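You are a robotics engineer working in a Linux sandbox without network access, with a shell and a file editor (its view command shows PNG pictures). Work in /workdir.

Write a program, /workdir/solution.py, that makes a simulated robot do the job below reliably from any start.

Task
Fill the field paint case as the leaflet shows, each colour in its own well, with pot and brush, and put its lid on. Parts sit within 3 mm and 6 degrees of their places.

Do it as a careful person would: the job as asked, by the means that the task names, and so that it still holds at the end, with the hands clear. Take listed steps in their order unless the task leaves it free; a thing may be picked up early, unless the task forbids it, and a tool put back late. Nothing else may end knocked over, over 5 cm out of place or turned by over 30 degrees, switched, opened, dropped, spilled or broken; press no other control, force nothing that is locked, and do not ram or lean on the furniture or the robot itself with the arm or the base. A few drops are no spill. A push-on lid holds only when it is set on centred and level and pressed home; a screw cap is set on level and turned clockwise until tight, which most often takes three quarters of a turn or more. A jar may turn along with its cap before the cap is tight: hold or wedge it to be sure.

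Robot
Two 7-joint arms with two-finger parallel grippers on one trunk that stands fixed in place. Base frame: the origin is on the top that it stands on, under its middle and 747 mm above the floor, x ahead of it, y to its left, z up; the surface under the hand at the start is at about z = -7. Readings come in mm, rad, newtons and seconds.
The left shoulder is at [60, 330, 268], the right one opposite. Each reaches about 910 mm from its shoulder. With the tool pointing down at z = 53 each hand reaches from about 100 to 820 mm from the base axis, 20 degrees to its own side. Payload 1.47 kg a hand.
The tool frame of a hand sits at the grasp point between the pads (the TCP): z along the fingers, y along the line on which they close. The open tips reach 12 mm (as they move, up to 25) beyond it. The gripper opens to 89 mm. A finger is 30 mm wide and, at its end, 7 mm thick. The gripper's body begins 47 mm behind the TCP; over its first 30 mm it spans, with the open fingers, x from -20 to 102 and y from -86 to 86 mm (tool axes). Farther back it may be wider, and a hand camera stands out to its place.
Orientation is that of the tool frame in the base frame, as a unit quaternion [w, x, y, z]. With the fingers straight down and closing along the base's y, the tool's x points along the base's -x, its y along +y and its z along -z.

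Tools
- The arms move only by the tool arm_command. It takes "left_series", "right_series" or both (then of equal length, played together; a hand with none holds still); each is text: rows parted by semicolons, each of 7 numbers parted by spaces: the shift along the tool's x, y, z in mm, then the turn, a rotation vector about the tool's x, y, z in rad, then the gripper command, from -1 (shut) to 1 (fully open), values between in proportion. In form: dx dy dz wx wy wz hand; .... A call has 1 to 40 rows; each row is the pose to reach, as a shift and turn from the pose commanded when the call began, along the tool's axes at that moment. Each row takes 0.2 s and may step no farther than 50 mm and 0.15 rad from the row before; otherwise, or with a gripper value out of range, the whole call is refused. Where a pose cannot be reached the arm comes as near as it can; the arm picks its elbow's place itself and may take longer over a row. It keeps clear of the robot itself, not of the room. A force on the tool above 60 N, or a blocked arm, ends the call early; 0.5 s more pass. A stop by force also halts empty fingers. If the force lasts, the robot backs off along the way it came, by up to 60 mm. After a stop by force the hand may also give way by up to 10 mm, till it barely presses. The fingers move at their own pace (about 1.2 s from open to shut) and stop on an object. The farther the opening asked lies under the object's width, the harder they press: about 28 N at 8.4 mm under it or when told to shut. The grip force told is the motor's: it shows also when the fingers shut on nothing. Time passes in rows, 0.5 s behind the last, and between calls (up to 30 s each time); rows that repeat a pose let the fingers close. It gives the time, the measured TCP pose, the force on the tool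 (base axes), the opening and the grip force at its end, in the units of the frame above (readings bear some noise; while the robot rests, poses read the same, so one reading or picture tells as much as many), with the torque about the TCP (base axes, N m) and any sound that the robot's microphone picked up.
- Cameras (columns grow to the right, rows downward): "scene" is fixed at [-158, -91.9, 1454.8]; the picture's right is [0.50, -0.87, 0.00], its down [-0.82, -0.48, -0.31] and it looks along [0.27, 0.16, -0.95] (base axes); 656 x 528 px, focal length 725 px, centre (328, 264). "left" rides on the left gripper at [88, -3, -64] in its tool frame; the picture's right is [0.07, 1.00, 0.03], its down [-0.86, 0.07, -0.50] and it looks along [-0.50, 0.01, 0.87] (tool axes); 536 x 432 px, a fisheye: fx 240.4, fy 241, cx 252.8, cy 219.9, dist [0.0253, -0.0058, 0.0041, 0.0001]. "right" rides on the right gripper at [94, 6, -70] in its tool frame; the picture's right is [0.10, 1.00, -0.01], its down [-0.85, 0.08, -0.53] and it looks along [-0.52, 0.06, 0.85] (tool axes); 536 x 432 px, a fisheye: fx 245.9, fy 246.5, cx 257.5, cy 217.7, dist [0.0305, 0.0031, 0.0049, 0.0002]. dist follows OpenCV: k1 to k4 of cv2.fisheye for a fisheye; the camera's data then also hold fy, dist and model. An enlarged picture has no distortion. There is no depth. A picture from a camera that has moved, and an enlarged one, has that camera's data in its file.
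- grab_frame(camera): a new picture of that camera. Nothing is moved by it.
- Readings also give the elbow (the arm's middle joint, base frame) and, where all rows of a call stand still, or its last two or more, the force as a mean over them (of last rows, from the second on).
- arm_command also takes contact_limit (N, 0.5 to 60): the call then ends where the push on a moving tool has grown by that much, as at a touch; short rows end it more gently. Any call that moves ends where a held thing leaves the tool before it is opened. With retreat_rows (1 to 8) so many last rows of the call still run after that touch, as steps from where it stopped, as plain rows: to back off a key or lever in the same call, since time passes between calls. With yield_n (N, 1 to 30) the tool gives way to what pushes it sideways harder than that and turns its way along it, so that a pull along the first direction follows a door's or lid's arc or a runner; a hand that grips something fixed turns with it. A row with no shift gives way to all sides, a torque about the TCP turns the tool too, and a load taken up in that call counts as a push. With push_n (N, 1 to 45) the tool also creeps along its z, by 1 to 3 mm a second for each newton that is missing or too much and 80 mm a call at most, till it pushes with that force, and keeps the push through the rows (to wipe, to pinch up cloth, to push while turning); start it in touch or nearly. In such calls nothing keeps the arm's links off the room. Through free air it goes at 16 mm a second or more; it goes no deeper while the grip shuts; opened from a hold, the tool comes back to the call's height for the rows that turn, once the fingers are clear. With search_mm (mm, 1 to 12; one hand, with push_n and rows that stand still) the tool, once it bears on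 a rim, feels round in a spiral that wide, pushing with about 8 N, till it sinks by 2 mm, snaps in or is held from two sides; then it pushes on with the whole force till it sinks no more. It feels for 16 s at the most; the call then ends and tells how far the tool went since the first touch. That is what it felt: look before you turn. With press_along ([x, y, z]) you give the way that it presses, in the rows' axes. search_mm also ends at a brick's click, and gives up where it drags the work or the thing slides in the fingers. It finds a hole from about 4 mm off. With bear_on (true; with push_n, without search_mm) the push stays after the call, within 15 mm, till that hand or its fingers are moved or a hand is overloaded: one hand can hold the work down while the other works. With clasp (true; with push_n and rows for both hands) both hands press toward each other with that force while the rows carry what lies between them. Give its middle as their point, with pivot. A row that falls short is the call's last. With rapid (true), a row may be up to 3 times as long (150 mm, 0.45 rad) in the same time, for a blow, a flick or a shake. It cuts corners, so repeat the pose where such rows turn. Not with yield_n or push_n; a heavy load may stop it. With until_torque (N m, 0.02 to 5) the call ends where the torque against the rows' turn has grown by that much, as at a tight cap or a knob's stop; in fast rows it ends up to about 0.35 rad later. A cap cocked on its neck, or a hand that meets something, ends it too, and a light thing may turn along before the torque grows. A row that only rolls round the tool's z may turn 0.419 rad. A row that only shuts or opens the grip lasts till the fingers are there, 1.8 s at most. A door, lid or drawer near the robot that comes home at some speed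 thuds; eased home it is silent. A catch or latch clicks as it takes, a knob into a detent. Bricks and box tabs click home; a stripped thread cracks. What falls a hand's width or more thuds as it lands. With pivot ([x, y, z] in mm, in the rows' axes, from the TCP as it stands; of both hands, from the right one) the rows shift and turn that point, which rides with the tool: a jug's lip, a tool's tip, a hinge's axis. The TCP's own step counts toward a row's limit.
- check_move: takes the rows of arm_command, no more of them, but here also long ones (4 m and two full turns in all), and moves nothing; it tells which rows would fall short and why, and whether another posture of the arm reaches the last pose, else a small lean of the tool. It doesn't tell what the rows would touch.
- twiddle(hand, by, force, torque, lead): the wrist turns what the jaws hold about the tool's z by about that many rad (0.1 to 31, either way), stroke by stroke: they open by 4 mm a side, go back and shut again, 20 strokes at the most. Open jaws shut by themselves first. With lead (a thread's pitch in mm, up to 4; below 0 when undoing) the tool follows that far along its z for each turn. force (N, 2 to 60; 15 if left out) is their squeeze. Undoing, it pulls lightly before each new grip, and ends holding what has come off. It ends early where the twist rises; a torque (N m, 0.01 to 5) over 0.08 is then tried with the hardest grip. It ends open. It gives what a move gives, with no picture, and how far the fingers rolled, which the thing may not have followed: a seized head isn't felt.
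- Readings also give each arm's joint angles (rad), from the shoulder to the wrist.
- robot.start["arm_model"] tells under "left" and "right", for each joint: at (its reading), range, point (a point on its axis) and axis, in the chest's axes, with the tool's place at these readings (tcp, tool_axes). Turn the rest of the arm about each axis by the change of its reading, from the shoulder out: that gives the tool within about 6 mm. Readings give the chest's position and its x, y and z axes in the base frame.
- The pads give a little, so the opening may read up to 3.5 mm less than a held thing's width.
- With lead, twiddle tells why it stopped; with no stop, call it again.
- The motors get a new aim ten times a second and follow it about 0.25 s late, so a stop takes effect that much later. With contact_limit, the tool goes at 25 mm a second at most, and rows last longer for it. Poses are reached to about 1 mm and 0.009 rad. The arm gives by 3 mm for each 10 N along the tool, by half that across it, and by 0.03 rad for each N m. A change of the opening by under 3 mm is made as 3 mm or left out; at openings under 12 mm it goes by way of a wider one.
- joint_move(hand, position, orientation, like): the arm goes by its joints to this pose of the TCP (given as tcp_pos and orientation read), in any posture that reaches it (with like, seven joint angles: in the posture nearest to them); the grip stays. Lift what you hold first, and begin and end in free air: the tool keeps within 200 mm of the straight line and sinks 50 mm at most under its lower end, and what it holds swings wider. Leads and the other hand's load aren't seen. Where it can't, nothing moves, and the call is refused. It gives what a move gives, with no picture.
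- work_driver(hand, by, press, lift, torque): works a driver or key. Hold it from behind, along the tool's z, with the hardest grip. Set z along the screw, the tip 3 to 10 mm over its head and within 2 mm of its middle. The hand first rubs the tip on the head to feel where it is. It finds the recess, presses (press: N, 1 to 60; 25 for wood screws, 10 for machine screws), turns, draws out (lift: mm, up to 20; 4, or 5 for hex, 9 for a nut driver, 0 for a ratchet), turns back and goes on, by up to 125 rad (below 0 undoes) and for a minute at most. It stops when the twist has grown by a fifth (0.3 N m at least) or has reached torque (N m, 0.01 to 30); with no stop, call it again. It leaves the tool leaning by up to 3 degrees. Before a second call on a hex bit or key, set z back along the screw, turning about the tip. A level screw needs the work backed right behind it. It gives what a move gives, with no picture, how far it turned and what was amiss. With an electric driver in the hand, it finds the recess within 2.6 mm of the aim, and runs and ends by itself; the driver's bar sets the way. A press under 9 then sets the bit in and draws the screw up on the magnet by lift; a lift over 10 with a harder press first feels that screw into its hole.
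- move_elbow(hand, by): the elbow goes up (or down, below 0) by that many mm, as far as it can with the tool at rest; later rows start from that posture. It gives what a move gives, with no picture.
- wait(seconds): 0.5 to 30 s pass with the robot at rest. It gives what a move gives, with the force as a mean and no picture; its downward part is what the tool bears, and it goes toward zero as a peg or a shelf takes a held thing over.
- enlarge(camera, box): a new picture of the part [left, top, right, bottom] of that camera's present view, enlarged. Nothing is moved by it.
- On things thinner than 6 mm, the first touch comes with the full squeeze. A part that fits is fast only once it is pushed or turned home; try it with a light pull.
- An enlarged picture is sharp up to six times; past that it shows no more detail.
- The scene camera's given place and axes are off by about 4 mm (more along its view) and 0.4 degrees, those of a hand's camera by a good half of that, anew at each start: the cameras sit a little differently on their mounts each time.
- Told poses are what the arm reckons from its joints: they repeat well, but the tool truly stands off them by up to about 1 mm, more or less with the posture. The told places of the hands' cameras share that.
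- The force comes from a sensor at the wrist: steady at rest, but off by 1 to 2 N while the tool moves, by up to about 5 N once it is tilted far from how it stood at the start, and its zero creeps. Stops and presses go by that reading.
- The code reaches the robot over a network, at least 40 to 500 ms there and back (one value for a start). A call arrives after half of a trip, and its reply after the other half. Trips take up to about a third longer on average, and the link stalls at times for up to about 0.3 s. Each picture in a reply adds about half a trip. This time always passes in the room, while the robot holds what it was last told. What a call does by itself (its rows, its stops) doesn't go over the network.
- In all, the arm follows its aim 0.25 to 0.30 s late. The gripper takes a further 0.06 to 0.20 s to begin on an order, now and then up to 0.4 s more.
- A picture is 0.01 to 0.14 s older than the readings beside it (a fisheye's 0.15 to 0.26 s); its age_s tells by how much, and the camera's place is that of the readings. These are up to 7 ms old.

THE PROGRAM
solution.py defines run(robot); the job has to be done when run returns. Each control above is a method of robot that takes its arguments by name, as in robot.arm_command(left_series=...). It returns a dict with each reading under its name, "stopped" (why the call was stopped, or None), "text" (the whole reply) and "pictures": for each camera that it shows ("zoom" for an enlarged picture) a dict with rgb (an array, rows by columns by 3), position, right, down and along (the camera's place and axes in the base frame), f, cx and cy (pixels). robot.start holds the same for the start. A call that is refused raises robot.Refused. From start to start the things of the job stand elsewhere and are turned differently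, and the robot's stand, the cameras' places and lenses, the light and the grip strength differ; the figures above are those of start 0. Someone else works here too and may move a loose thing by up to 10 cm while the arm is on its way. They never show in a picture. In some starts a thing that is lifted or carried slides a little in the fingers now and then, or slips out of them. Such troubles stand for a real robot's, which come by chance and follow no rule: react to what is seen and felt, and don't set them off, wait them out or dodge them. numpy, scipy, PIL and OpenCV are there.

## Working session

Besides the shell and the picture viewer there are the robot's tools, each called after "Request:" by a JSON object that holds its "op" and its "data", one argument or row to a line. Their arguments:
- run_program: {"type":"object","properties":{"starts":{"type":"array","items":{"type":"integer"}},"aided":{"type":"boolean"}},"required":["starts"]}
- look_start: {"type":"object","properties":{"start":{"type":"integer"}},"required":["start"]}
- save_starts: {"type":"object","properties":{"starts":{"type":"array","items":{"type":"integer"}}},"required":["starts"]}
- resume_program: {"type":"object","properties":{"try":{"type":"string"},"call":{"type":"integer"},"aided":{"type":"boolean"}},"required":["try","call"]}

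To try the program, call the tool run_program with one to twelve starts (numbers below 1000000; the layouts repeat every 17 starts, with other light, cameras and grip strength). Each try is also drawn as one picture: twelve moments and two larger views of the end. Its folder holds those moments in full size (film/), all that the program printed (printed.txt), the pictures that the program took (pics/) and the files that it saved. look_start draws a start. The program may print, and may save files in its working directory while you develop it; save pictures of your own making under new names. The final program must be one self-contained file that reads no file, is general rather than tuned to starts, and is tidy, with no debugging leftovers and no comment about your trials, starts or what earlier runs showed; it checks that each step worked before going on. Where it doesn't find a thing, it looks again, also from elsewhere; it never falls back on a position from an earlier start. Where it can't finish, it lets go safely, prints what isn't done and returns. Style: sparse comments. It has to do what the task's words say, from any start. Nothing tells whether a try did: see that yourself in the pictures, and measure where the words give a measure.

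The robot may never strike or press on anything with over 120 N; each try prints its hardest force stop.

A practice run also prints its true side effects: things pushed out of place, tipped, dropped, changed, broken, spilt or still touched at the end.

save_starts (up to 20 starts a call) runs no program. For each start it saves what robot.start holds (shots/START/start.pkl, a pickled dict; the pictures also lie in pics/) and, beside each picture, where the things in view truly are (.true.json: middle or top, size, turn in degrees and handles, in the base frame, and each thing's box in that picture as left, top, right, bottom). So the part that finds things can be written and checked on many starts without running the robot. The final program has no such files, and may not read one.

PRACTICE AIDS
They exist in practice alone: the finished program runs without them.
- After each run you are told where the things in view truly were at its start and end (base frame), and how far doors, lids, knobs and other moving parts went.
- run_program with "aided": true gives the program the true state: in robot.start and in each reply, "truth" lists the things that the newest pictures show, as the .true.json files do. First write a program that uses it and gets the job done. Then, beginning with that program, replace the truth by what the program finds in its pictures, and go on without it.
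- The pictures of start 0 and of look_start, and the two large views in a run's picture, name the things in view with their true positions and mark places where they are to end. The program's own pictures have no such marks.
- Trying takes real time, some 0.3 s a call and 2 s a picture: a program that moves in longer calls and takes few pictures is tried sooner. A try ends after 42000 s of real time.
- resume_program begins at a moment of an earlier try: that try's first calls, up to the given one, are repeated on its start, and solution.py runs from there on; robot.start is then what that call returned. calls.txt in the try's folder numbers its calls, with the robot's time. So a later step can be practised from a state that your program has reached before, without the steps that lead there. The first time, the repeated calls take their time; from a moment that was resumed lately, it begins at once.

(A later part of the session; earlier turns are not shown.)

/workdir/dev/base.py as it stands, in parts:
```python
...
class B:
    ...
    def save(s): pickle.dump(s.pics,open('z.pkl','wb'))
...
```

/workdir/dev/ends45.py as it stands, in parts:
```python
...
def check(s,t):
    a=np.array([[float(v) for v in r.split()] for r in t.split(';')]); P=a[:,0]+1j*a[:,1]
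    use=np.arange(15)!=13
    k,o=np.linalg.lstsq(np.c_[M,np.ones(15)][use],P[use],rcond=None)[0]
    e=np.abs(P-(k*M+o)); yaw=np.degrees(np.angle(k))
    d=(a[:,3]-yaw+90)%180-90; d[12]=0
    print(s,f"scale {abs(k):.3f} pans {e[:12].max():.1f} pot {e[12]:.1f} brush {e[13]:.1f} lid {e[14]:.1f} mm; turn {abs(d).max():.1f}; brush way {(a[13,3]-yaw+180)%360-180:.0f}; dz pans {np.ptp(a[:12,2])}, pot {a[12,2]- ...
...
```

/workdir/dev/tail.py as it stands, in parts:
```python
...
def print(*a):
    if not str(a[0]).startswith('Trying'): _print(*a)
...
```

Request:
{"op": "run_program", "data": {
  "starts": [119,120,121,122,125,126,127,129,130,132,134,135]
}}

```text
start 119: the program ran to its end; ended at 917 s after 872 calls; force stops 0; side effects: none; picture: runs/048_start119/film.png
truly, at the start (base frame, mm): large yellow paint pan middle [131.0, 149.0, -1.0], turned 134.0 degrees; large orange paint pan middle [308.0, 295.0, 10.0], turned -134.0 degrees; large red paint pan middle [309.0, 205.0, 10.0], turned 67.0 degrees; large pink paint pan middle [265.0, -250.0, 10.0], turned -129.0 degrees; large purple paint pan middle [219.0, -309.0, 10.0], turned -14.0 degrees; large blue paint pan middle [186.0, 231.0, 7.0], turned -86.0 degrees; large teal paint pan middle [293.0, -126.0, 10.0], turned -165.0 degrees; large green paint pan middle [85.0, -115.0, -1.0], turned 13.0 degrees; large beige paint pan middle [103.0, -185.0, -1.0], turned -125.0 degrees; large brown paint pan middle [243.0, 408.0, 8.0], turned -47.0 degrees; large grey paint pan middle [167.0, -78.0, -1.0], turned 157.0 degrees; large black paint pan middle [359.0, 411.0, 6.0], turned 133.0 degrees; steel water pot middle [447.0, 307.0, 14.0], turned -21.0 degrees; red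 travel brush middle [420.0, 151.0, 15.0], turned 89.0 degrees; paint case lid middle [432.0, -238.0, 19.0], turned 90.0 degrees; paint case leaflet middle [621.0, 5.0, 125.0], turned -91.0 degrees
truly, at the end (base frame, mm): large yellow paint pan middle [325.0, 144.0, 14.0], turned 89.0 degrees; large orange paint pan middle [325.0, 117.0, 14.0], turned 89.0 degrees; large red paint pan middle [324.0, 89.0, 14.0], turned 89.0 degrees; large pink paint pan middle [324.0, 62.0, 14.0], turned -91.0 degrees; large purple paint pan middle [323.0, 34.0, 14.0], turned -90.0 degrees; large blue paint pan middle [323.0, 7.0, 14.0], turned -91.0 degrees; large teal paint pan middle [273.0, 145.0, 14.0], turned -91.0 degrees; large green paint pan middle [273.0, 118.0, 14.0], turned -91.0 degrees; large beige paint pan middle [273.0, 90.0, 14.0], turned -91.0 degrees; large brown paint pan middle [272.0, 63.0, 14.0], turned -90.0 degrees; large grey paint pan middle [272.0, 35.0, 14.0], turned -91.0 degrees; large black paint pan middle [272.0, 8.0, 14.0], turned 89.0 degrees; steel water pot middle [296.0, -44.0, 19.0], turned -77.0 degrees; red travel brush middle [230.0, 76.0, 14.0], turned -91.0 degrees; paint case lid middle [282.0, 44.0, 40.0], turned 89.0 degrees; teal t-shirt middle [388.0, 609.0, 23.0], its own corners (two of the hem, then the upper outer ends) [[311.0, 632.0, -6.0], [376.0, 581.0, -3.0], [374.0, 524.0, -6.0], [335.0, 699.0, -6.0]], the middle of its top edge [486.0, 583.0, 2.0], 18% lying open
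Trying again: the pan 6 lies otherwise than it seemed
Trying again: stopped in row 5 (left hand): the held thing left the tool; the commanded pose is now the measured one
Trying again: the pan 8 is not where it was
Trying again: the pan 10 lies otherwise than it seemed
Done: the case is filled and its lid is on.

start 120: the program ran to its end; ended at 1186 s after 810 calls; force stops 0; side effects: none; picture: runs/048_start120/film.png
truly, at the start (base frame, mm): large yellow paint pan middle [307.0, 673.0, 7.0], turned 98.0 degrees; large orange paint pan middle [97.0, 122.0, 2.0], turned -118.0 degrees; large red paint pan middle [198.0, -51.0, 13.0], turned -71.0 degrees; large pink paint pan middle [286.0, 15.0, 13.0], turned 97.0 degrees; large purple paint pan middle [250.0, 134.0, 13.0], turned 126.0 degrees; large blue paint pan middle [362.0, 630.0, 13.0], turned 10.0 degrees; large teal paint pan middle [137.0, 482.0, 2.0], turned 35.0 degrees; large green paint pan middle [266.0, 522.0, 13.0], turned 5.0 degrees; large beige paint pan middle [331.0, 493.0, 13.0], turned 39.0 degrees; large brown paint pan middle [249.0, 680.0, 7.0], turned 72.0 degrees; large grey paint pan middle [141.0, 28.0, 2.0], turned -73.0 degrees; large black paint pan middle [249.0, -85.0, 13.0], turned 15.0 degrees; steel water pot middle [459.0, 550.0, 17.0], turned 59.0 degrees; red travel brush middle [441.0, 396.0, 14.0], turned 102.0 degrees; paint case lid middle [404.0, 31.0, 22.0], turned 92.0 degrees; paint work board middle [351.0, 267.0, 7.0], turned -94.0 degrees
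truly, at the end (base frame, mm): large yellow paint pan middle [338.0, 407.0, 17.0], turned 86.0 degrees; large orange paint pan middle [336.0, 380.0, 17.0], turned -94.0 degrees; large red paint pan middle [334.0, 352.0, 17.0], turned 86.0 degrees; large pink paint pan middle [332.0, 326.0, 17.0], turned -94.0 degrees; large purple paint pan middle [330.0, 299.0, 17.0], turned 86.0 degrees; large blue paint pan middle [328.0, 272.0, 17.0], turned -94.0 degrees; large teal paint pan middle [287.0, 410.0, 17.0], turned 86.0 degrees; large green paint pan middle [285.0, 383.0, 17.0], turned 86.0 degrees; large beige paint pan middle [283.0, 356.0, 17.0], turned 86.0 degrees; large brown paint pan middle [281.0, 329.0, 17.0], turned 86.0 degrees; large grey paint pan middle [279.0, 302.0, 17.0], turned -94.0 degrees; large black paint pan middle [277.0, 275.0, 17.0], turned 87.0 degrees; steel water pot middle [299.0, 223.0, 22.0], turned -35.0 degrees; red travel brush middle [241.0, 347.0, 17.0], turned -94.0 degrees; paint case lid middle [289.0, 310.0, 43.0], turned 86.0 degrees; teal t-shirt middle [422.0, 863.0, 26.0], its own corners (two of the hem, then the upper outer ends) [[346.0, 889.0, -2.0], [409.0, 835.0, 1.0], [404.0, 779.0, -3.0], [374.0, 956.0, -3.0]], the middle of its top edge [518.0, 831.0, 5.0], 18% lying open
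Trying again: the pan 1 lies otherwise than it seemed
Trying again: the pan 10 lies otherwise than it seemed
Done: the case is filled and its lid is on.

start 121: the program ran to its end; ended at 880 s after 763 calls; force stops 0; side effects: none; picture: runs/048_start121/film.png
truly, at the start (base frame, mm): large yellow paint pan middle [209.0, 156.0, 10.0], turned 174.0 degrees; large orange paint pan middle [253.0, -380.0, 10.0], turned 28.0 degrees; large red paint pan middle [147.0, -2.0, -1.0], turned 49.0 degrees; large pink paint pan middle [282.0, -361.0, 10.0], turned 32.0 degrees; large purple paint pan middle [137.0, -413.0, -1.0], turned 120.0 degrees; large blue paint pan middle [252.0, -437.0, 10.0], turned -86.0 degrees; large teal paint pan middle [168.0, 57.0, -1.0], turned -141.0 degrees; large green paint pan middle [172.0, -139.0, -1.0], turned -1.0 degrees; large beige paint pan middle [122.0, -254.0, -1.0], turned -51.0 degrees; large brown paint pan middle [250.0, 67.0, 10.0], turned 173.0 degrees; large grey paint pan middle [370.0, 129.0, 10.0], turned -135.0 degrees; large black paint pan middle [275.0, 264.0, 6.0], turned -3.0 degrees; steel water pot middle [451.0, 125.0, 14.0], turned -134.0 degrees; red travel brush middle [417.0, 19.0, 15.0], turned -86.0 degrees; paint case lid middle [433.0, -353.0, 19.0], turned 102.0 degrees; field paint case middle [290.0, -96.0, 17.0], turned -86.0 degrees
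truly, at the end (base frame, mm): large yellow paint pan middle [327.0, 10.0, 15.0], turned 93.0 degrees; large orange paint pan middle [329.0, -17.0, 15.0], turned 93.0 degrees; large red paint pan middle [330.0, -44.0, 15.0], turned 93.0 degrees; large pink paint pan middle [332.0, -71.0, 15.0], turned 93.0 degrees; large purple paint pan middle [334.0, -97.0, 15.0], turned -87.0 degrees; large blue paint pan middle [336.0, -124.0, 15.0], turned 93.0 degrees; large teal paint pan middle [277.0, 7.0, 15.0], turned -87.0 degrees; large green paint pan middle [278.0, -20.0, 15.0], turned 93.0 degrees; large beige paint pan middle [280.0, -47.0, 15.0], turned -87.0 degrees; large brown paint pan middle [282.0, -73.0, 15.0], turned -87.0 degrees; large grey paint pan middle [283.0, -101.0, 15.0], turned 93.0 degrees; large black paint pan middle [285.0, -127.0, 15.0], turned -87.0 degrees; steel water pot middle [313.0, -176.0, 19.0], turned -128.0 degrees; red travel brush middle [240.0, -62.0, 15.0], turned -87.0 degrees; paint case lid middle [292.0, -91.0, 40.0], turned 93.0 degrees; teal t-shirt middle [345.0, 475.0, 23.0], its own corners (two of the hem, then the upper outer ends) [[267.0, 491.0, -5.0], [336.0, 446.0, -2.0], [339.0, 389.0, -6.0], [284.0, 560.0, -6.0]], the middle of its top edge [445.0, 458.0, 2.0], 18% lying open
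Done: the case is filled and its lid is on.

start 122: the program ran to its end; ended at 1097 s after 837 calls; force stops 0; side effects: none; picture: runs/048_start122/film.png
truly, at the start (base frame, mm): large yellow paint pan middle [233.0, -176.0, 10.0], turned -52.0 degrees; large orange paint pan middle [299.0, 305.0, 10.0], turned 5.0 degrees; large red paint pan middle [109.0, 70.0, 0.0], turned 79.0 degrees; large pink paint pan middle [206.0, 263.0, 10.0], turned -130.0 degrees; large purple paint pan middle [115.0, -179.0, 0.0], turned 153.0 degrees; large blue paint pan middle [250.0, 332.0, 10.0], turned 104.0 degrees; large teal paint pan middle [225.0, 183.0, 10.0], turned -78.0 degrees; large green paint pan middle [230.0, -300.0, 0.0], turned 165.0 degrees; large beige paint pan middle [299.0, -181.0, 10.0], turned 10.0 degrees; large brown paint pan middle [169.0, 366.0, 0.0], turned 101.0 degrees; large grey paint pan middle [159.0, 30.0, 0.0], turned 7.0 degrees; large black paint pan middle [376.0, -329.0, 10.0], turned 121.0 degrees; steel water pot middle [354.0, 240.0, 14.0], turned 51.0 degrees; red travel brush middle [402.0, 131.0, 16.0], turned -80.0 degrees; paint case lid middle [476.0, -249.0, 19.0], turned -80.0 degrees; paint case leaflet middle [628.0, 30.0, 126.0], turned -80.0 degrees
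truly, at the end (base frame, mm): large yellow paint pan middle [312.0, 110.0, 15.0], turned -80.0 degrees; large orange paint pan middle [317.0, 83.0, 15.0], turned -80.0 degrees; large red paint pan middle [322.0, 57.0, 15.0], turned -80.0 degrees; large pink paint pan middle [327.0, 30.0, 15.0], turned -80.0 degrees; large purple paint pan middle [331.0, 4.0, 15.0], turned -80.0 degrees; large blue paint pan middle [336.0, -23.0, 15.0], turned 100.0 degrees; large teal paint pan middle [263.0, 100.0, 15.0], turned -80.0 degrees; large green paint pan middle [268.0, 74.0, 15.0], turned -80.0 degrees; large beige paint pan middle [272.0, 48.0, 15.0], turned 100.0 degrees; large brown paint pan middle [276.0, 21.0, 15.0], turned -80.0 degrees; large grey paint pan middle [281.0, -5.0, 15.0], turned -80.0 degrees; large black paint pan middle [286.0, -32.0, 15.0], turned -80.0 degrees; steel water pot middle [319.0, -77.0, 19.0], turned 32.0 degrees; red travel brush middle [233.0, 26.0, 15.0], turned -80.0 degrees; paint case lid middle [289.0, 5.0, 40.0], turned -80.0 degrees; teal t-shirt middle [283.0, 577.0, 24.0], its own corners (two of the hem, then the upper outer ends) [[202.0, 584.0, -5.0], [277.0, 547.0, -2.0], [286.0, 491.0, -5.0], [213.0, 655.0, -5.0]], the middle of its top edge [384.0, 570.0, 3.0], 18% lying open
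Trying again: the left hand fell short
Trying again: the left hand fell short
Done: the case is filled and its lid is on.

start 125: the program ran to its end; ended at 866 s after 872 calls; force stops 0; side effects: none; picture: runs/048_start125/film.png
truly, at the start (base frame, mm): large yellow paint pan middle [266.0, 201.0, 12.0], turned 113.0 degrees; large orange paint pan middle [206.0, -156.0, 12.0], turned 120.0 degrees; large red paint pan middle [149.0, 224.0, 2.0], turned -162.0 degrees; large pink paint pan middle [174.0, -10.0, 2.0], turned 100.0 degrees; large purple paint pan middle [399.0, 300.0, 12.0], turned -177.0 degrees; large blue paint pan middle [191.0, -296.0, 12.0], turned 123.0 degrees; large teal paint pan middle [380.0, 235.0, 12.0], turned 73.0 degrees; large green paint pan middle [117.0, -144.0, 2.0], turned -98.0 degrees; large beige paint pan middle [355.0, 327.0, 12.0], turned 118.0 degrees; large brown paint pan middle [130.0, 141.0, 2.0], turned 81.0 degrees; large grey paint pan middle [158.0, -100.0, 2.0], turned 157.0 degrees; large black paint pan middle [180.0, -251.0, 12.0], turned 76.0 degrees; steel water pot middle [557.0, 233.0, 17.0], turned 74.0 degrees; red travel brush middle [456.0, 96.0, 18.0], turned -100.0 degrees; paint case lid middle [392.0, -293.0, 21.0], turned -99.0 degrees; paint case leaflet middle [636.0, -73.0, 128.0], turned -99.0 degrees
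truly, at the end (base frame, mm): large yellow paint pan middle [362.0, 112.0, 17.0], turned 80.0 degrees; large orange paint pan middle [357.0, 85.0, 17.0], turned 80.0 degrees; large red paint pan middle [352.0, 58.0, 17.0], turned -100.0 degrees; large pink paint pan middle [347.0, 31.0, 17.0], turned -100.0 degrees; large purple paint pan middle [342.0, 4.0, 17.0], turned 80.0 degrees; large blue paint pan middle [338.0, -22.0, 17.0], turned -100.0 degrees; large teal paint pan middle [311.0, 121.0, 17.0], turned 80.0 degrees; large green paint pan middle [306.0, 94.0, 17.0], turned -100.0 degrees; large beige paint pan middle [301.0, 67.0, 17.0], turned 81.0 degrees; large brown paint pan middle [297.0, 41.0, 17.0], turned 80.0 degrees; large grey paint pan middle [292.0, 13.0, 17.0], turned -100.0 degrees; large black paint pan middle [287.0, -14.0, 17.0], turned 80.0 degrees; steel water pot middle [303.0, -68.0, 21.0], turned 2.0 degrees; red travel brush middle [258.0, 62.0, 17.0], turned -100.0 degrees; paint case lid middle [303.0, 20.0, 43.0], turned -100.0 degrees; folded teal t-shirt middle [247.0, 711.0, 27.0], turned -99.0 degrees
Trying again: the fingers missed the pan 3
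Trying again: the pan 3 is not where it was
Trying again: the right hand fell short
Trying again: the left hand fell short
Done: the case is filled and its lid is on.

start 126: the program ran to its end; ended at 883 s after 832 calls; force stops 0; side effects: none; picture: runs/048_start126/film.png
truly, at the start (base frame, mm): large yellow paint pan middle [250.0, -118.0, 14.0], turned -150.0 degrees; large orange paint pan middle [351.0, 185.0, 14.0], turned -164.0 degrees; large red paint pan middle [186.0, 141.0, 3.0], turned 89.0 degrees; large pink paint pan middle [34.0, -211.0, 3.0], turned 149.0 degrees; large purple paint pan middle [168.0, -264.0, 14.0], turned -35.0 degrees; large blue paint pan middle [333.0, 239.0, 14.0], turned 141.0 degrees; large teal paint pan middle [315.0, 348.0, 14.0], turned 84.0 degrees; large green paint pan middle [34.0, -105.0, 3.0], turned -78.0 degrees; large beige paint pan middle [89.0, -92.0, 3.0], turned -151.0 degrees; large brown paint pan middle [224.0, -277.0, 14.0], turned -140.0 degrees; large grey paint pan middle [425.0, 338.0, 14.0], turned -114.0 degrees; large black paint pan middle [278.0, 248.0, 14.0], turned -95.0 degrees; steel water pot middle [492.0, 179.0, 18.0], turned 5.0 degrees; red travel brush middle [438.0, 106.0, 19.0], turned -101.0 degrees; paint case lid middle [360.0, -276.0, 22.0], turned -109.0 degrees; paint case leaflet middle [614.0, -66.0, 130.0], turned -101.0 degrees
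truly, at the end (base frame, mm): large yellow paint pan middle [356.0, 114.0, 18.0], turned -101.0 degrees; large orange paint pan middle [351.0, 88.0, 18.0], turned -101.0 degrees; large red paint pan middle [346.0, 62.0, 18.0], turned 80.0 degrees; large pink paint pan middle [341.0, 36.0, 18.0], turned 79.0 degrees; large purple paint pan middle [337.0, 11.0, 18.0], turned -101.0 degrees; large blue paint pan middle [332.0, -15.0, 18.0], turned 79.0 degrees; large teal paint pan middle [307.0, 123.0, 18.0], turned 79.0 degrees; large green paint pan middle [302.0, 97.0, 18.0], turned -100.0 degrees; large beige paint pan middle [298.0, 72.0, 18.0], turned -101.0 degrees; large brown paint pan middle [293.0, 46.0, 18.0], turned 79.0 degrees; large grey paint pan middle [288.0, 20.0, 18.0], turned -101.0 degrees; large black paint pan middle [283.0, -5.0, 18.0], turned -101.0 degrees; steel water pot middle [298.0, -59.0, 22.0], turned -5.0 degrees; red travel brush middle [256.0, 66.0, 18.0], turned -100.0 degrees; paint case lid middle [298.0, 27.0, 43.0], turned -101.0 degrees; folded teal t-shirt middle [242.0, 729.0, 29.0], turned -100.0 degrees
Trying again: the pan 2 is not where it was
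Done: the case is filled and its lid is on.

start 127: the program ran to its end; ended at 963 s after 817 calls; force stops 0; side effects: none; picture: runs/048_start127/film.png
truly, at the start (base frame, mm): large yellow paint pan middle [169.0, 200.0, 1.0], turned 5.0 degrees; large orange paint pan middle [207.0, 142.0, 1.0], turned -131.0 degrees; large red paint pan middle [448.0, 385.0, 11.0], turned 105.0 degrees; large pink paint pan middle [309.0, 310.0, 11.0], turned 75.0 degrees; large purple paint pan middle [179.0, 13.0, 1.0], turned 177.0 degrees; large blue paint pan middle [394.0, 353.0, 11.0], turned -106.0 degrees; large teal paint pan middle [210.0, -182.0, 11.0], turned -95.0 degrees; large green paint pan middle [85.0, -21.0, 1.0], turned -162.0 degrees; large beige paint pan middle [135.0, -31.0, 1.0], turned -154.0 degrees; large brown paint pan middle [212.0, -280.0, 11.0], turned -110.0 degrees; large grey paint pan middle [302.0, 258.0, 11.0], turned 1.0 degrees; large black paint pan middle [207.0, 316.0, 1.0], turned 122.0 degrees; steel water pot middle [496.0, 349.0, 15.0], turned 107.0 degrees; red travel brush middle [471.0, 148.0, 16.0], turned 77.0 degrees; paint case lid middle [377.0, -257.0, 20.0], turned 78.0 degrees; paint work board middle [374.0, 28.0, 5.0], turned -103.0 degrees
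truly, at the end (base frame, mm): large yellow paint pan middle [382.0, 163.0, 16.0], turned -103.0 degrees; large orange paint pan middle [376.0, 137.0, 16.0], turned -103.0 degrees; large red paint pan middle [369.0, 111.0, 16.0], turned 77.0 degrees; large pink paint pan middle [363.0, 85.0, 16.0], turned -103.0 degrees; large purple paint pan middle [357.0, 59.0, 16.0], turned -104.0 degrees; large blue paint pan middle [351.0, 33.0, 16.0], turned 77.0 degrees; large teal paint pan middle [333.0, 175.0, 16.0], turned -103.0 degrees; large green paint pan middle [327.0, 148.0, 16.0], turned -103.0 degrees; large beige paint pan middle [320.0, 123.0, 16.0], turned -103.0 degrees; large brown paint pan middle [314.0, 96.0, 16.0], turned -103.0 degrees; large grey paint pan middle [308.0, 71.0, 16.0], turned -103.0 degrees; large black paint pan middle [302.0, 44.0, 16.0], turned -103.0 degrees; steel water pot middle [315.0, -9.0, 20.0], turned 39.0 degrees; red travel brush middle [277.0, 118.0, 16.0], turned -103.0 degrees; paint case lid middle [320.0, 77.0, 41.0], turned 77.0 degrees; folded teal t-shirt middle [297.0, 776.0, 26.0], turned -102.0 degrees
Trying again: the pan 2 is not where it was
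Trying again: the pan 9 lies otherwise than it seemed
Done: the case is filled and its lid is on.

start 129: the program ran to its end; ended at 885 s after 818 calls; force stops 0; side effects: none; picture: runs/048_start129/film.png
truly, at the start (base frame, mm): large yellow paint pan middle [271.0, -120.0, 15.0], turned -58.0 degrees; large orange paint pan middle [167.0, 7.0, 10.0], turned 39.0 degrees; large red paint pan middle [452.0, 368.0, 15.0], turned 148.0 degrees; large pink paint pan middle [223.0, -92.0, 15.0], turned -116.0 degrees; large purple paint pan middle [196.0, -221.0, 15.0], turned -177.0 degrees; large blue paint pan middle [202.0, -27.0, 15.0], turned -138.0 degrees; large teal paint pan middle [165.0, 261.0, 4.0], turned -125.0 degrees; large green paint pan middle [72.0, -48.0, 4.0], turned -45.0 degrees; large beige paint pan middle [466.0, 444.0, 15.0], turned 121.0 degrees; large brown paint pan middle [404.0, 469.0, 15.0], turned 74.0 degrees; large grey paint pan middle [303.0, 490.0, 15.0], turned 20.0 degrees; large black paint pan middle [210.0, 328.0, 4.0], turned -84.0 degrees; steel water pot middle [529.0, 362.0, 19.0], turned -61.0 degrees; red travel brush middle [464.0, 207.0, 21.0], turned -102.0 degrees; paint case lid middle [388.0, -183.0, 24.0], turned 78.0 degrees; paint work board middle [367.0, 82.0, 9.0], turned -102.0 degrees
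truly, at the end (base frame, mm): large yellow paint pan middle [371.0, 222.0, 20.0], turned -102.0 degrees; large orange paint pan middle [365.0, 195.0, 20.0], turned 78.0 degrees; large red paint pan middle [360.0, 168.0, 20.0], turned 78.0 degrees; large pink paint pan middle [354.0, 141.0, 20.0], turned -102.0 degrees; large purple paint pan middle [348.0, 114.0, 20.0], turned 78.0 degrees; large blue paint pan middle [342.0, 87.0, 20.0], turned -103.0 degrees; large teal paint pan middle [320.0, 233.0, 20.0], turned -102.0 degrees; large green paint pan middle [314.0, 206.0, 20.0], turned -102.0 degrees; large beige paint pan middle [308.0, 179.0, 20.0], turned 78.0 degrees; large brown paint pan middle [303.0, 152.0, 20.0], turned 78.0 degrees; large grey paint pan middle [297.0, 125.0, 20.0], turned -102.0 degrees; large black paint pan middle [291.0, 98.0, 20.0], turned 78.0 degrees; steel water pot middle [306.0, 42.0, 24.0], turned -138.0 degrees; red travel brush middle [264.0, 175.0, 20.0], turned -102.0 degrees; paint case lid middle [308.0, 132.0, 46.0], turned 78.0 degrees; folded teal t-shirt middle [272.0, 827.0, 29.0], turned -101.0 degrees
Done: the case is filled and its lid is on.

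start 130: the program ran to its end; ended at 882 s after 770 calls; force stops 0; side effects: none; picture: runs/048_start130/film.png
truly, at the start (base frame, mm): large yellow paint pan middle [258.0, -123.0, 15.0], turned -28.0 degrees; large orange paint pan middle [323.0, 269.0, 15.0], turned -173.0 degrees; large red paint pan middle [264.0, -351.0, 15.0], turned -72.0 degrees; large pink paint pan middle [156.0, 25.0, 5.0], turned 89.0 degrees; large purple paint pan middle [283.0, 210.0, 15.0], turned 139.0 degrees; large blue paint pan middle [201.0, -316.0, 15.0], turned 40.0 degrees; large teal paint pan middle [42.0, 128.0, 5.0], turned -157.0 degrees; large green paint pan middle [192.0, -179.0, 15.0], turned 160.0 degrees; large beige paint pan middle [46.0, -167.0, 5.0], turned -171.0 degrees; large brown paint pan middle [269.0, 307.0, 15.0], turned -23.0 degrees; large grey paint pan middle [379.0, 367.0, 15.0], turned -67.0 degrees; large black paint pan middle [104.0, 135.0, 5.0], turned -32.0 degrees; steel water pot middle [475.0, 297.0, 19.0], turned 50.0 degrees; red travel brush middle [419.0, 139.0, 20.0], turned -93.0 degrees; paint case lid middle [407.0, -246.0, 24.0], turned 87.0 degrees; paint case leaflet middle [617.0, -9.0, 131.0], turned -93.0 degrees
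truly, at the end (base frame, mm): large yellow paint pan middle [328.0, 143.0, 20.0], turned 87.0 degrees; large orange paint pan middle [327.0, 116.0, 20.0], turned 87.0 degrees; large red paint pan middle [325.0, 90.0, 20.0], turned -93.0 degrees; large pink paint pan middle [324.0, 63.0, 20.0], turned 88.0 degrees; large purple paint pan middle [323.0, 36.0, 20.0], turned 87.0 degrees; large blue paint pan middle [322.0, 9.0, 20.0], turned -93.0 degrees; large teal paint pan middle [278.0, 145.0, 20.0], turned -93.0 degrees; large green paint pan middle [276.0, 118.0, 20.0], turned 87.0 degrees; large beige paint pan middle [275.0, 92.0, 20.0], turned -93.0 degrees; large brown paint pan middle [274.0, 65.0, 20.0], turned -93.0 degrees; large grey paint pan middle [272.0, 39.0, 20.0], turned -93.0 degrees; large black paint pan middle [271.0, 12.0, 20.0], turned -93.0 degrees; steel water pot middle [294.0, -40.0, 24.0], turned -9.0 degrees; red travel brush middle [233.0, 81.0, 20.0], turned -93.0 degrees; paint case lid middle [283.0, 47.0, 45.0], turned 87.0 degrees; folded teal t-shirt middle [133.0, 724.0, 30.0], turned -91.0 degrees
Trying again: the pan 4 lies otherwise than it seemed
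Trying again: the pan 6 did not go in
Done: the case is filled and its lid is on.

start 132: the program ran to its end; ended at 978 s after 777 calls; force stops 0; side effects: none; picture: runs/048_start132/film.png
truly, at the start (base frame, mm): large yellow paint pan middle [340.0, 212.0, 15.0], turned -11.0 degrees; large orange paint pan middle [361.0, -422.0, 15.0], turned -48.0 degrees; large red paint pan middle [218.0, 215.0, 15.0], turned -30.0 degrees; large pink paint pan middle [229.0, -302.0, 5.0], turned -82.0 degrees; large purple paint pan middle [234.0, -244.0, 5.0], turned -90.0 degrees; large blue paint pan middle [124.0, -6.0, 5.0], turned 102.0 degrees; large teal paint pan middle [334.0, 278.0, 10.0], turned -135.0 degrees; large green paint pan middle [364.0, -342.0, 15.0], turned -138.0 degrees; large beige paint pan middle [210.0, -63.0, 5.0], turned -159.0 degrees; large brown paint pan middle [242.0, 83.0, 15.0], turned -144.0 degrees; large grey paint pan middle [331.0, -283.0, 15.0], turned 31.0 degrees; large black paint pan middle [187.0, 254.0, 5.0], turned -84.0 degrees; steel water pot middle [464.0, 165.0, 19.0], turned -179.0 degrees; red travel brush middle [436.0, 37.0, 21.0], turned -79.0 degrees; paint case lid middle [517.0, -349.0, 24.0], turned 108.0 degrees; field paint case middle [326.0, -90.0, 23.0], turned -79.0 degrees
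truly, at the end (base frame, mm): large yellow paint pan middle [353.0, 15.0, 20.0], turned -79.0 degrees; large orange paint pan middle [358.0, -11.0, 20.0], turned 101.0 degrees; large red paint pan middle [363.0, -37.0, 20.0], turned -79.0 degrees; large pink paint pan middle [369.0, -63.0, 20.0], turned -79.0 degrees; large purple paint pan middle [373.0, -89.0, 20.0], turned -79.0 degrees; large blue paint pan middle [379.0, -115.0, 20.0], turned 101.0 degrees; large teal paint pan middle [304.0, 6.0, 20.0], turned 101.0 degrees; large green paint pan middle [309.0, -20.0, 20.0], turned -79.0 degrees; large beige paint pan middle [314.0, -46.0, 20.0], turned -79.0 degrees; large brown paint pan middle [319.0, -73.0, 20.0], turned -79.0 degrees; large grey paint pan middle [325.0, -99.0, 20.0], turned 101.0 degrees; large black paint pan middle [329.0, -125.0, 20.0], turned 102.0 degrees; steel water pot middle [362.0, -168.0, 24.0], turned -145.0 degrees; red travel brush middle [277.0, -67.0, 20.0], turned -79.0 degrees; paint case lid middle [332.0, -88.0, 45.0], turned 101.0 degrees; teal t-shirt middle [312.0, 484.0, 29.0], its own corners (two of the hem, then the upper outer ends) [[232.0, 490.0, 1.0], [306.0, 454.0, 4.0], [316.0, 398.0, 0.0], [241.0, 561.0, 0.0]], the middle of its top edge [413.0, 478.0, 8.0], 18% lying open
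Trying again: the pot is not where it was
Done: the case is filled and its lid is on.

start 134: the program ran to its end; ended at 1110 s after 910 calls; force stops 0; side effects: none; picture: runs/048_start134/film.png
truly, at the start (base frame, mm): large yellow paint pan middle [287.0, 334.0, 13.0], turned -17.0 degrees; large orange paint pan middle [238.0, -257.0, 13.0], turned 31.0 degrees; large red paint pan middle [327.0, 306.0, 13.0], turned 49.0 degrees; large pink paint pan middle [119.0, -210.0, 2.0], turned -6.0 degrees; large purple paint pan middle [304.0, -327.0, 13.0], turned -42.0 degrees; large blue paint pan middle [59.0, 83.0, 2.0], turned 153.0 degrees; large teal paint pan middle [284.0, 253.0, 13.0], turned -44.0 degrees; large green paint pan middle [169.0, -304.0, 2.0], turned -112.0 degrees; large beige paint pan middle [184.0, 314.0, 13.0], turned 22.0 degrees; large brown paint pan middle [244.0, -353.0, 13.0], turned 142.0 degrees; large grey paint pan middle [226.0, -214.0, 13.0], turned -52.0 degrees; large black paint pan middle [234.0, 366.0, 8.0], turned -169.0 degrees; steel water pot middle [358.0, 240.0, 17.0], turned 61.0 degrees; red travel brush middle [401.0, 110.0, 18.0], turned 94.0 degrees; paint case lid middle [440.0, -300.0, 22.0], turned 93.0 degrees; paint case leaflet middle [613.0, -18.0, 129.0], turned -86.0 degrees
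truly, at the end (base frame, mm): large yellow paint pan middle [310.0, 92.0, 18.0], turned -86.0 degrees; large orange paint pan middle [312.0, 65.0, 18.0], turned -86.0 degrees; large red paint pan middle [314.0, 37.0, 18.0], turned -85.0 degrees; large pink paint pan middle [316.0, 9.0, 18.0], turned -86.0 degrees; large purple paint pan middle [318.0, -18.0, 18.0], turned 94.0 degrees; large blue paint pan middle [320.0, -46.0, 18.0], turned 94.0 degrees; large teal paint pan middle [258.0, 89.0, 18.0], turned -86.0 degrees; large green paint pan middle [260.0, 61.0, 18.0], turned 94.0 degrees; large beige paint pan middle [262.0, 34.0, 18.0], turned 94.0 degrees; large brown paint pan middle [263.0, 6.0, 18.0], turned 94.0 degrees; large grey paint pan middle [265.0, -22.0, 18.0], turned -86.0 degrees; large black paint pan middle [268.0, -50.0, 18.0], turned 94.0 degrees; steel water pot middle [297.0, -99.0, 22.0], turned 7.0 degrees; red travel brush middle [221.0, 16.0, 18.0], turned -86.0 degrees; paint case lid middle [275.0, -12.0, 44.0], turned 94.0 degrees; teal t-shirt middle [326.0, 561.0, 26.0], its own corners (two of the hem, then the upper outer ends) [[247.0, 576.0, -2.0], [317.0, 532.0, 1.0], [320.0, 475.0, -3.0], [264.0, 646.0, -3.0]], the middle of its top edge [425.0, 544.0, 5.0], 18% lying open
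Trying again: the pan 1 is not where it was
Trying again: the left hand cannot get at the pan 4
Trying again: stopped in row 5 (left hand): the held thing left the tool; the commanded pose is now the measured one
Done: the case is filled and its lid is on.

start 135: the program ran to its end; ended at 993 s after 861 calls; force stops 0; side effects: none; picture: runs/048_start135/film.png
truly, at the start (base frame, mm): large yellow paint pan middle [156.0, 170.0, 2.0], turned 13.0 degrees; large orange paint pan middle [172.0, -287.0, 13.0], turned -19.0 degrees; large red paint pan middle [73.0, 181.0, 2.0], turned -2.0 degrees; large pink paint pan middle [417.0, 352.0, 13.0], turned -79.0 degrees; large purple paint pan middle [70.0, -219.0, 2.0], turned -156.0 degrees; large blue paint pan middle [257.0, -156.0, 13.0], turned -88.0 degrees; large teal paint pan middle [441.0, 250.0, 13.0], turned 37.0 degrees; large green paint pan middle [400.0, 191.0, 13.0], turned 12.0 degrees; large beige paint pan middle [244.0, -245.0, 13.0], turned -159.0 degrees; large brown paint pan middle [310.0, 206.0, 13.0], turned -141.0 degrees; large grey paint pan middle [52.0, -82.0, 2.0], turned 80.0 degrees; large black paint pan middle [243.0, -326.0, 13.0], turned 65.0 degrees; steel water pot middle [504.0, 274.0, 17.0], turned 90.0 degrees; red travel brush middle [455.0, 113.0, 18.0], turned 80.0 degrees; paint case lid middle [397.0, -287.0, 22.0], turned 84.0 degrees; paint case leaflet middle [630.0, -63.0, 128.0], turned -100.0 degrees
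truly, at the end (base frame, mm): large yellow paint pan middle [360.0, 122.0, 17.0], turned 80.0 degrees; large orange paint pan middle [355.0, 95.0, 17.0], turned -100.0 degrees; large red paint pan middle [351.0, 68.0, 17.0], turned -101.0 degrees; large pink paint pan middle [346.0, 40.0, 17.0], turned -100.0 degrees; large purple paint pan middle [341.0, 14.0, 17.0], turned -100.0 degrees; large blue paint pan middle [336.0, -13.0, 17.0], turned -100.0 degrees; large teal paint pan middle [309.0, 131.0, 17.0], turned -100.0 degrees; large green paint pan middle [304.0, 104.0, 17.0], turned -100.0 degrees; large beige paint pan middle [300.0, 77.0, 17.0], turned -100.0 degrees; large brown paint pan middle [295.0, 50.0, 17.0], turned 81.0 degrees; large grey paint pan middle [290.0, 23.0, 17.0], turned 80.0 degrees; large black paint pan middle [285.0, -5.0, 17.0], turned 80.0 degrees; steel water pot middle [301.0, -59.0, 22.0], turned 18.0 degrees; red travel brush middle [256.0, 71.0, 17.0], turned -100.0 degrees; paint case lid middle [301.0, 30.0, 43.0], turned 80.0 degrees; folded teal t-shirt middle [243.0, 726.0, 27.0], turned -99.0 degrees
Trying again: the left hand fell short
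Done: the case is filled and its lid is on.
```

```bash
cd /workdir; cat > dev/ends48.py <<'E'
from ends45 import check
E={
119:"325 144 14 89;325 117 14 89;324 89 14 89;324 62 14 -91;323 34 14 -90;323 7 14 -91;273 145 14 -91;273 118 14 -91;273 90 14 -91;272 63 14 -90;272 35 14 -91;272 8 14 89;296 -44 19 -77;230 76 14 -91;282 44 40 89",
120:"338 407 17 86;336 380 17 -94;334 352 17 86;332 326 17 -94;330 299 17 86;328 272 17 -94;287 410 17 86;285 383 17 86;283 356 17 86;281 329 17 86;279 302 17 -94;277 275 17 87;299 223 22 -35;241 347 17 -94;289 310 43 86",
121:"327 10 15 93;329 -17 15 93;330 -44 15 93;332 -71 15 93;334 -97 15 -87;336 -124 15 93;277 7 15 -87;278 -20 15 93;280 -47 15 -87;282 -73 15 -87;283 -101 15 93;285 -127 15 -87;313 -176 19 -128;240 -62 15 -87;292 -91 40 93",
122:"312 110 15 -80;317 83 15 -80;322 57 15 -80;327 30 15 -80;331 4 15 -80;336 -23 15 100;263 100 15 -80;268 74 15 -80;272 48 15 100;276 21 15 -80;281 -5 15 -80;286 -32 15 -80;319 -77 19 32;233 26 15 -80;289 5 40 -80",
125:"362 112 17 80;357 85 17 80;352 58 17 -100;347 31 17 -100;342 4 17 80;338 -22 17 -100;311 121 17 80;306 94 17 -100;301 67 17 81;297 41 17 80;292 13 17 -100;287 -14 17 80;303 -68 21 2;258 62 17 -100;303 20 43 -100",
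126:"356 114 18 -101;351 88 18 -101;346 62 18 80;341 36 18 79;337 11 18 -101;332 -15 18 79;307 123 18 79;302 97 18 -100;298 72 18 -101;293 46 18 79;288 20 18 -101;283 -5 18 -101;298 -59 22 -5;256 66 18 -100;298 27 43 -101",
127:"382 163 16 -103;376 137 16 -103;369 111 16 77;363 85 16 -103;357 59 16 -104;351 33 16 77;333 175 16 -103;327 148 16 -103;320 123 16 -103;314 96 16 -103;308 71 16 -103;302 44 16 -103;315 -9 20 39;277 118 16 -103;320 77 41 77",
129:"371 222 20 -102;365 195 20 78;360 168 20 78;354 141 20 -102;348 114 20 78;342 87 20 -103;320 233 20 -102;314 206 20 -102;308 179 20 78;303 152 20 78;297 125 20 -102;291 98 20 78;306 42 24 -138;264 175 20 -102;308 132 46 78",
130:"328 143 20 87;327 116 20 87;325 90 20 -93;324 63 20 88;323 36 20 87;322 9 20 -93;278 145 20 -93;276 118 20 87;275 92 20 -93;274 65 20 -93;272 39 20 -93;271 12 20 -93;294 -40 24 -9;233 81 20 -93;283 47 45 87",
132:"353 15 20 -79;358 -11 20 101;363 -37 20 -79;369 -63 20 -79;373 -89 20 -79;379 -115 20 101;304 6 20 101;309 -20 20 -79;314 -46 20 -79;319 -73 20 -79;325 -99 20 101;329 -125 20 102;362 -168 24 -145;277 -67 20 -79;332 -88 45 101",
134:"310 92 18 -86;312 65 18 -86;314 37 18 -85;316 9 18 -86;318 -18 18 94;320 -46 18 94;258 89 18 -86;260 61 18 94;262 34 18 94;263 6 18 94;265 -22 18 -86;268 -50 18 94;297 -99 22 7;221 16 18 -86;275 -12 44 94",
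135:"360 122 17 80;355 95 17 -100;351 68 17 -101;346 40 17 -100;341 14 17 -100;336 -13 17 -100;309 131 17 -100;304 104 17 -100;300 77 17 -100;295 50 17 81;290 23 17 80;285 -5 17 80;301 -59 22 18;256 71 17 -100;301 30 43 80"}
for s,t in E.items(): check(s,t)
E
(cd dev; python3 ends48.py)
cmp solution.py runs/048_start135/solution.py && echo "solution.py is the tested file"
grep -nE "open\(|note\(|pickle|truth|\.save|imwrite|imread|traceback" solution.py | head; grep -nE "^(import|from) " solution.py; grep -n "print(" solution.py
cat runs/047_start*/printed.txt runs/048_start*/printed.txt | sed -E 's/(pan [0-9]+|pot|brush)/PART/; s/(left|right) hand/hand/; s/row [0-9]+/row/' | cut -c1-80 | sort | uniq -c
python3 - <<'E'
import glob
from PIL import Image
p=sorted(glob.glob('runs/048_start134/pics/*.png'))
print(len(p), p[-1])
a=Image.open(p[-1]).convert('RGB').resize((640,640))
f=Image.open(sorted(glob.glob('runs/048_start134/film/*.png'))[-1]).convert('RGB'); f=f.resize((int(f.width*640/f.height),640))
m=Image.new('RGB',(640+f.width,640)); m.paste(f,(0,0)); m.paste(a,(f.width,0)); m.save('/tmp/end134.png')
E
```

```text
119 scale 1.035 pans 0.8 pot 0.4 brush 1.3 lid 0.5 mm; turn 0.8; brush way -0; dz pans 0.0, pot 5.0, brush 0.0, lid 25.1
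120 scale 1.021 pans 0.6 pot 0.4 brush 1.2 lid 0.3 mm; turn 1.0; brush way 0; dz pans 0.0, pot 5.0, brush 0.0, lid 25.5
121 scale 1.013 pans 0.8 pot 0.5 brush 0.7 lid 0.3 mm; turn 0.6; brush way -1; dz pans 0.0, pot 4.0, brush 0.0, lid 24.7
122 scale 1.014 pans 0.8 pot 0.4 brush 1.6 lid 0.1 mm; turn 0.0; brush way -0; dz pans 0.0, pot 4.0, brush 0.0, lid 24.6
125 scale 1.030 pans 0.9 pot 0.1 brush 0.8 lid 0.4 mm; turn 1.1; brush way 0; dz pans 0.0, pot 4.0, brush 0.0, lid 25.2
126 scale 0.989 pans 0.8 pot 0.8 brush 0.5 lid 0.7 mm; turn 0.6; brush way 1; dz pans 0.0, pot 4.0, brush 0.0, lid 25.3
127 scale 1.007 pans 0.7 pot 0.4 brush 1.4 lid 0.8 mm; turn 0.7; brush way 0; dz pans 0.0, pot 4.0, brush 0.0, lid 24.8
129 scale 1.042 pans 0.5 pot 0.5 brush 0.5 lid 0.5 mm; turn 1.0; brush way -0; dz pans 0.0, pot 4.0, brush 0.0, lid 24.9
130 scale 1.009 pans 0.8 pot 0.9 brush 0.5 lid 0.9 mm; turn 0.7; brush way -0; dz pans 0.0, pot 4.0, brush 0.0, lid 24.8
132 scale 1.001 pans 0.9 pot 0.7 brush 0.5 lid 0.5 mm; turn 1.0; brush way 0; dz pans 0.0, pot 4.0, brush 0.0, lid 25.0
134 scale 1.046 pans 0.7 pot 0.2 brush 1.2 lid 0.4 mm; turn 1.0; brush way -0; dz pans 0.0, pot 4.0, brush 0.0, lid 24.9
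135 scale 1.036 pans 0.8 pot 0.3 brush 0.4 lid 0.2 mm; turn 1.0; brush way 0; dz pans 0.0, pot 5.0, brush 0.0, lid 25.1
solution.py is the tested file
5:import itertools
6:from collections import Counter, namedtuple
7:from contextlib import suppress
8:from functools import cached_property
10:import cv2
11:import numpy as np
12:from scipy.optimize import least_squares, linear_sum_assignment
13:from scipy.spatial.transform import Rotation
2058:        print(f"Trying again: {trouble}")
2110:            print(f"Leaving the {part.name} for now: {reason}")
2160:            print("Not done: nothing has been put into the case.")
2162:            print("Not done. Not in place: " + ", ".join(missing))
2164:            print("Done: the case is filled and its lid is on.")
2172:        print(f"Stopping: {reason}")
     13 Done: the case is filled and its lid is on.
      2 Trying again: stopped in row (hand): the held thing left the tool; the commanded
      1 Trying again: the PART did not go in
      6 Trying again: the PART is not where it was
      6 Trying again: the PART lies otherwise than it seemed
      1 Trying again: the fingers missed the PART
      2 Trying again: the hand cannot get at the PART
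      6 Trying again: the hand fell short
181 runs/048_start134/pics/966_zoom.png
```

View /tmp/end134.png

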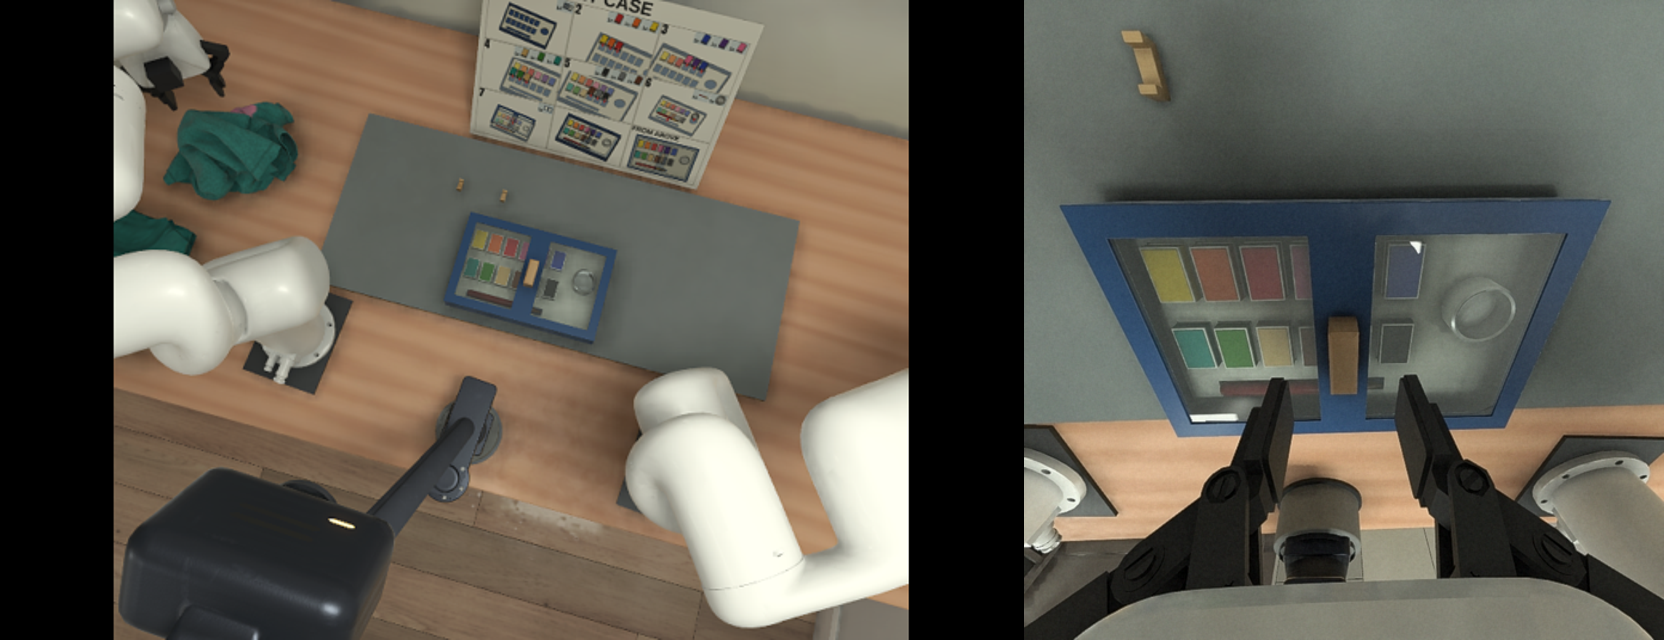

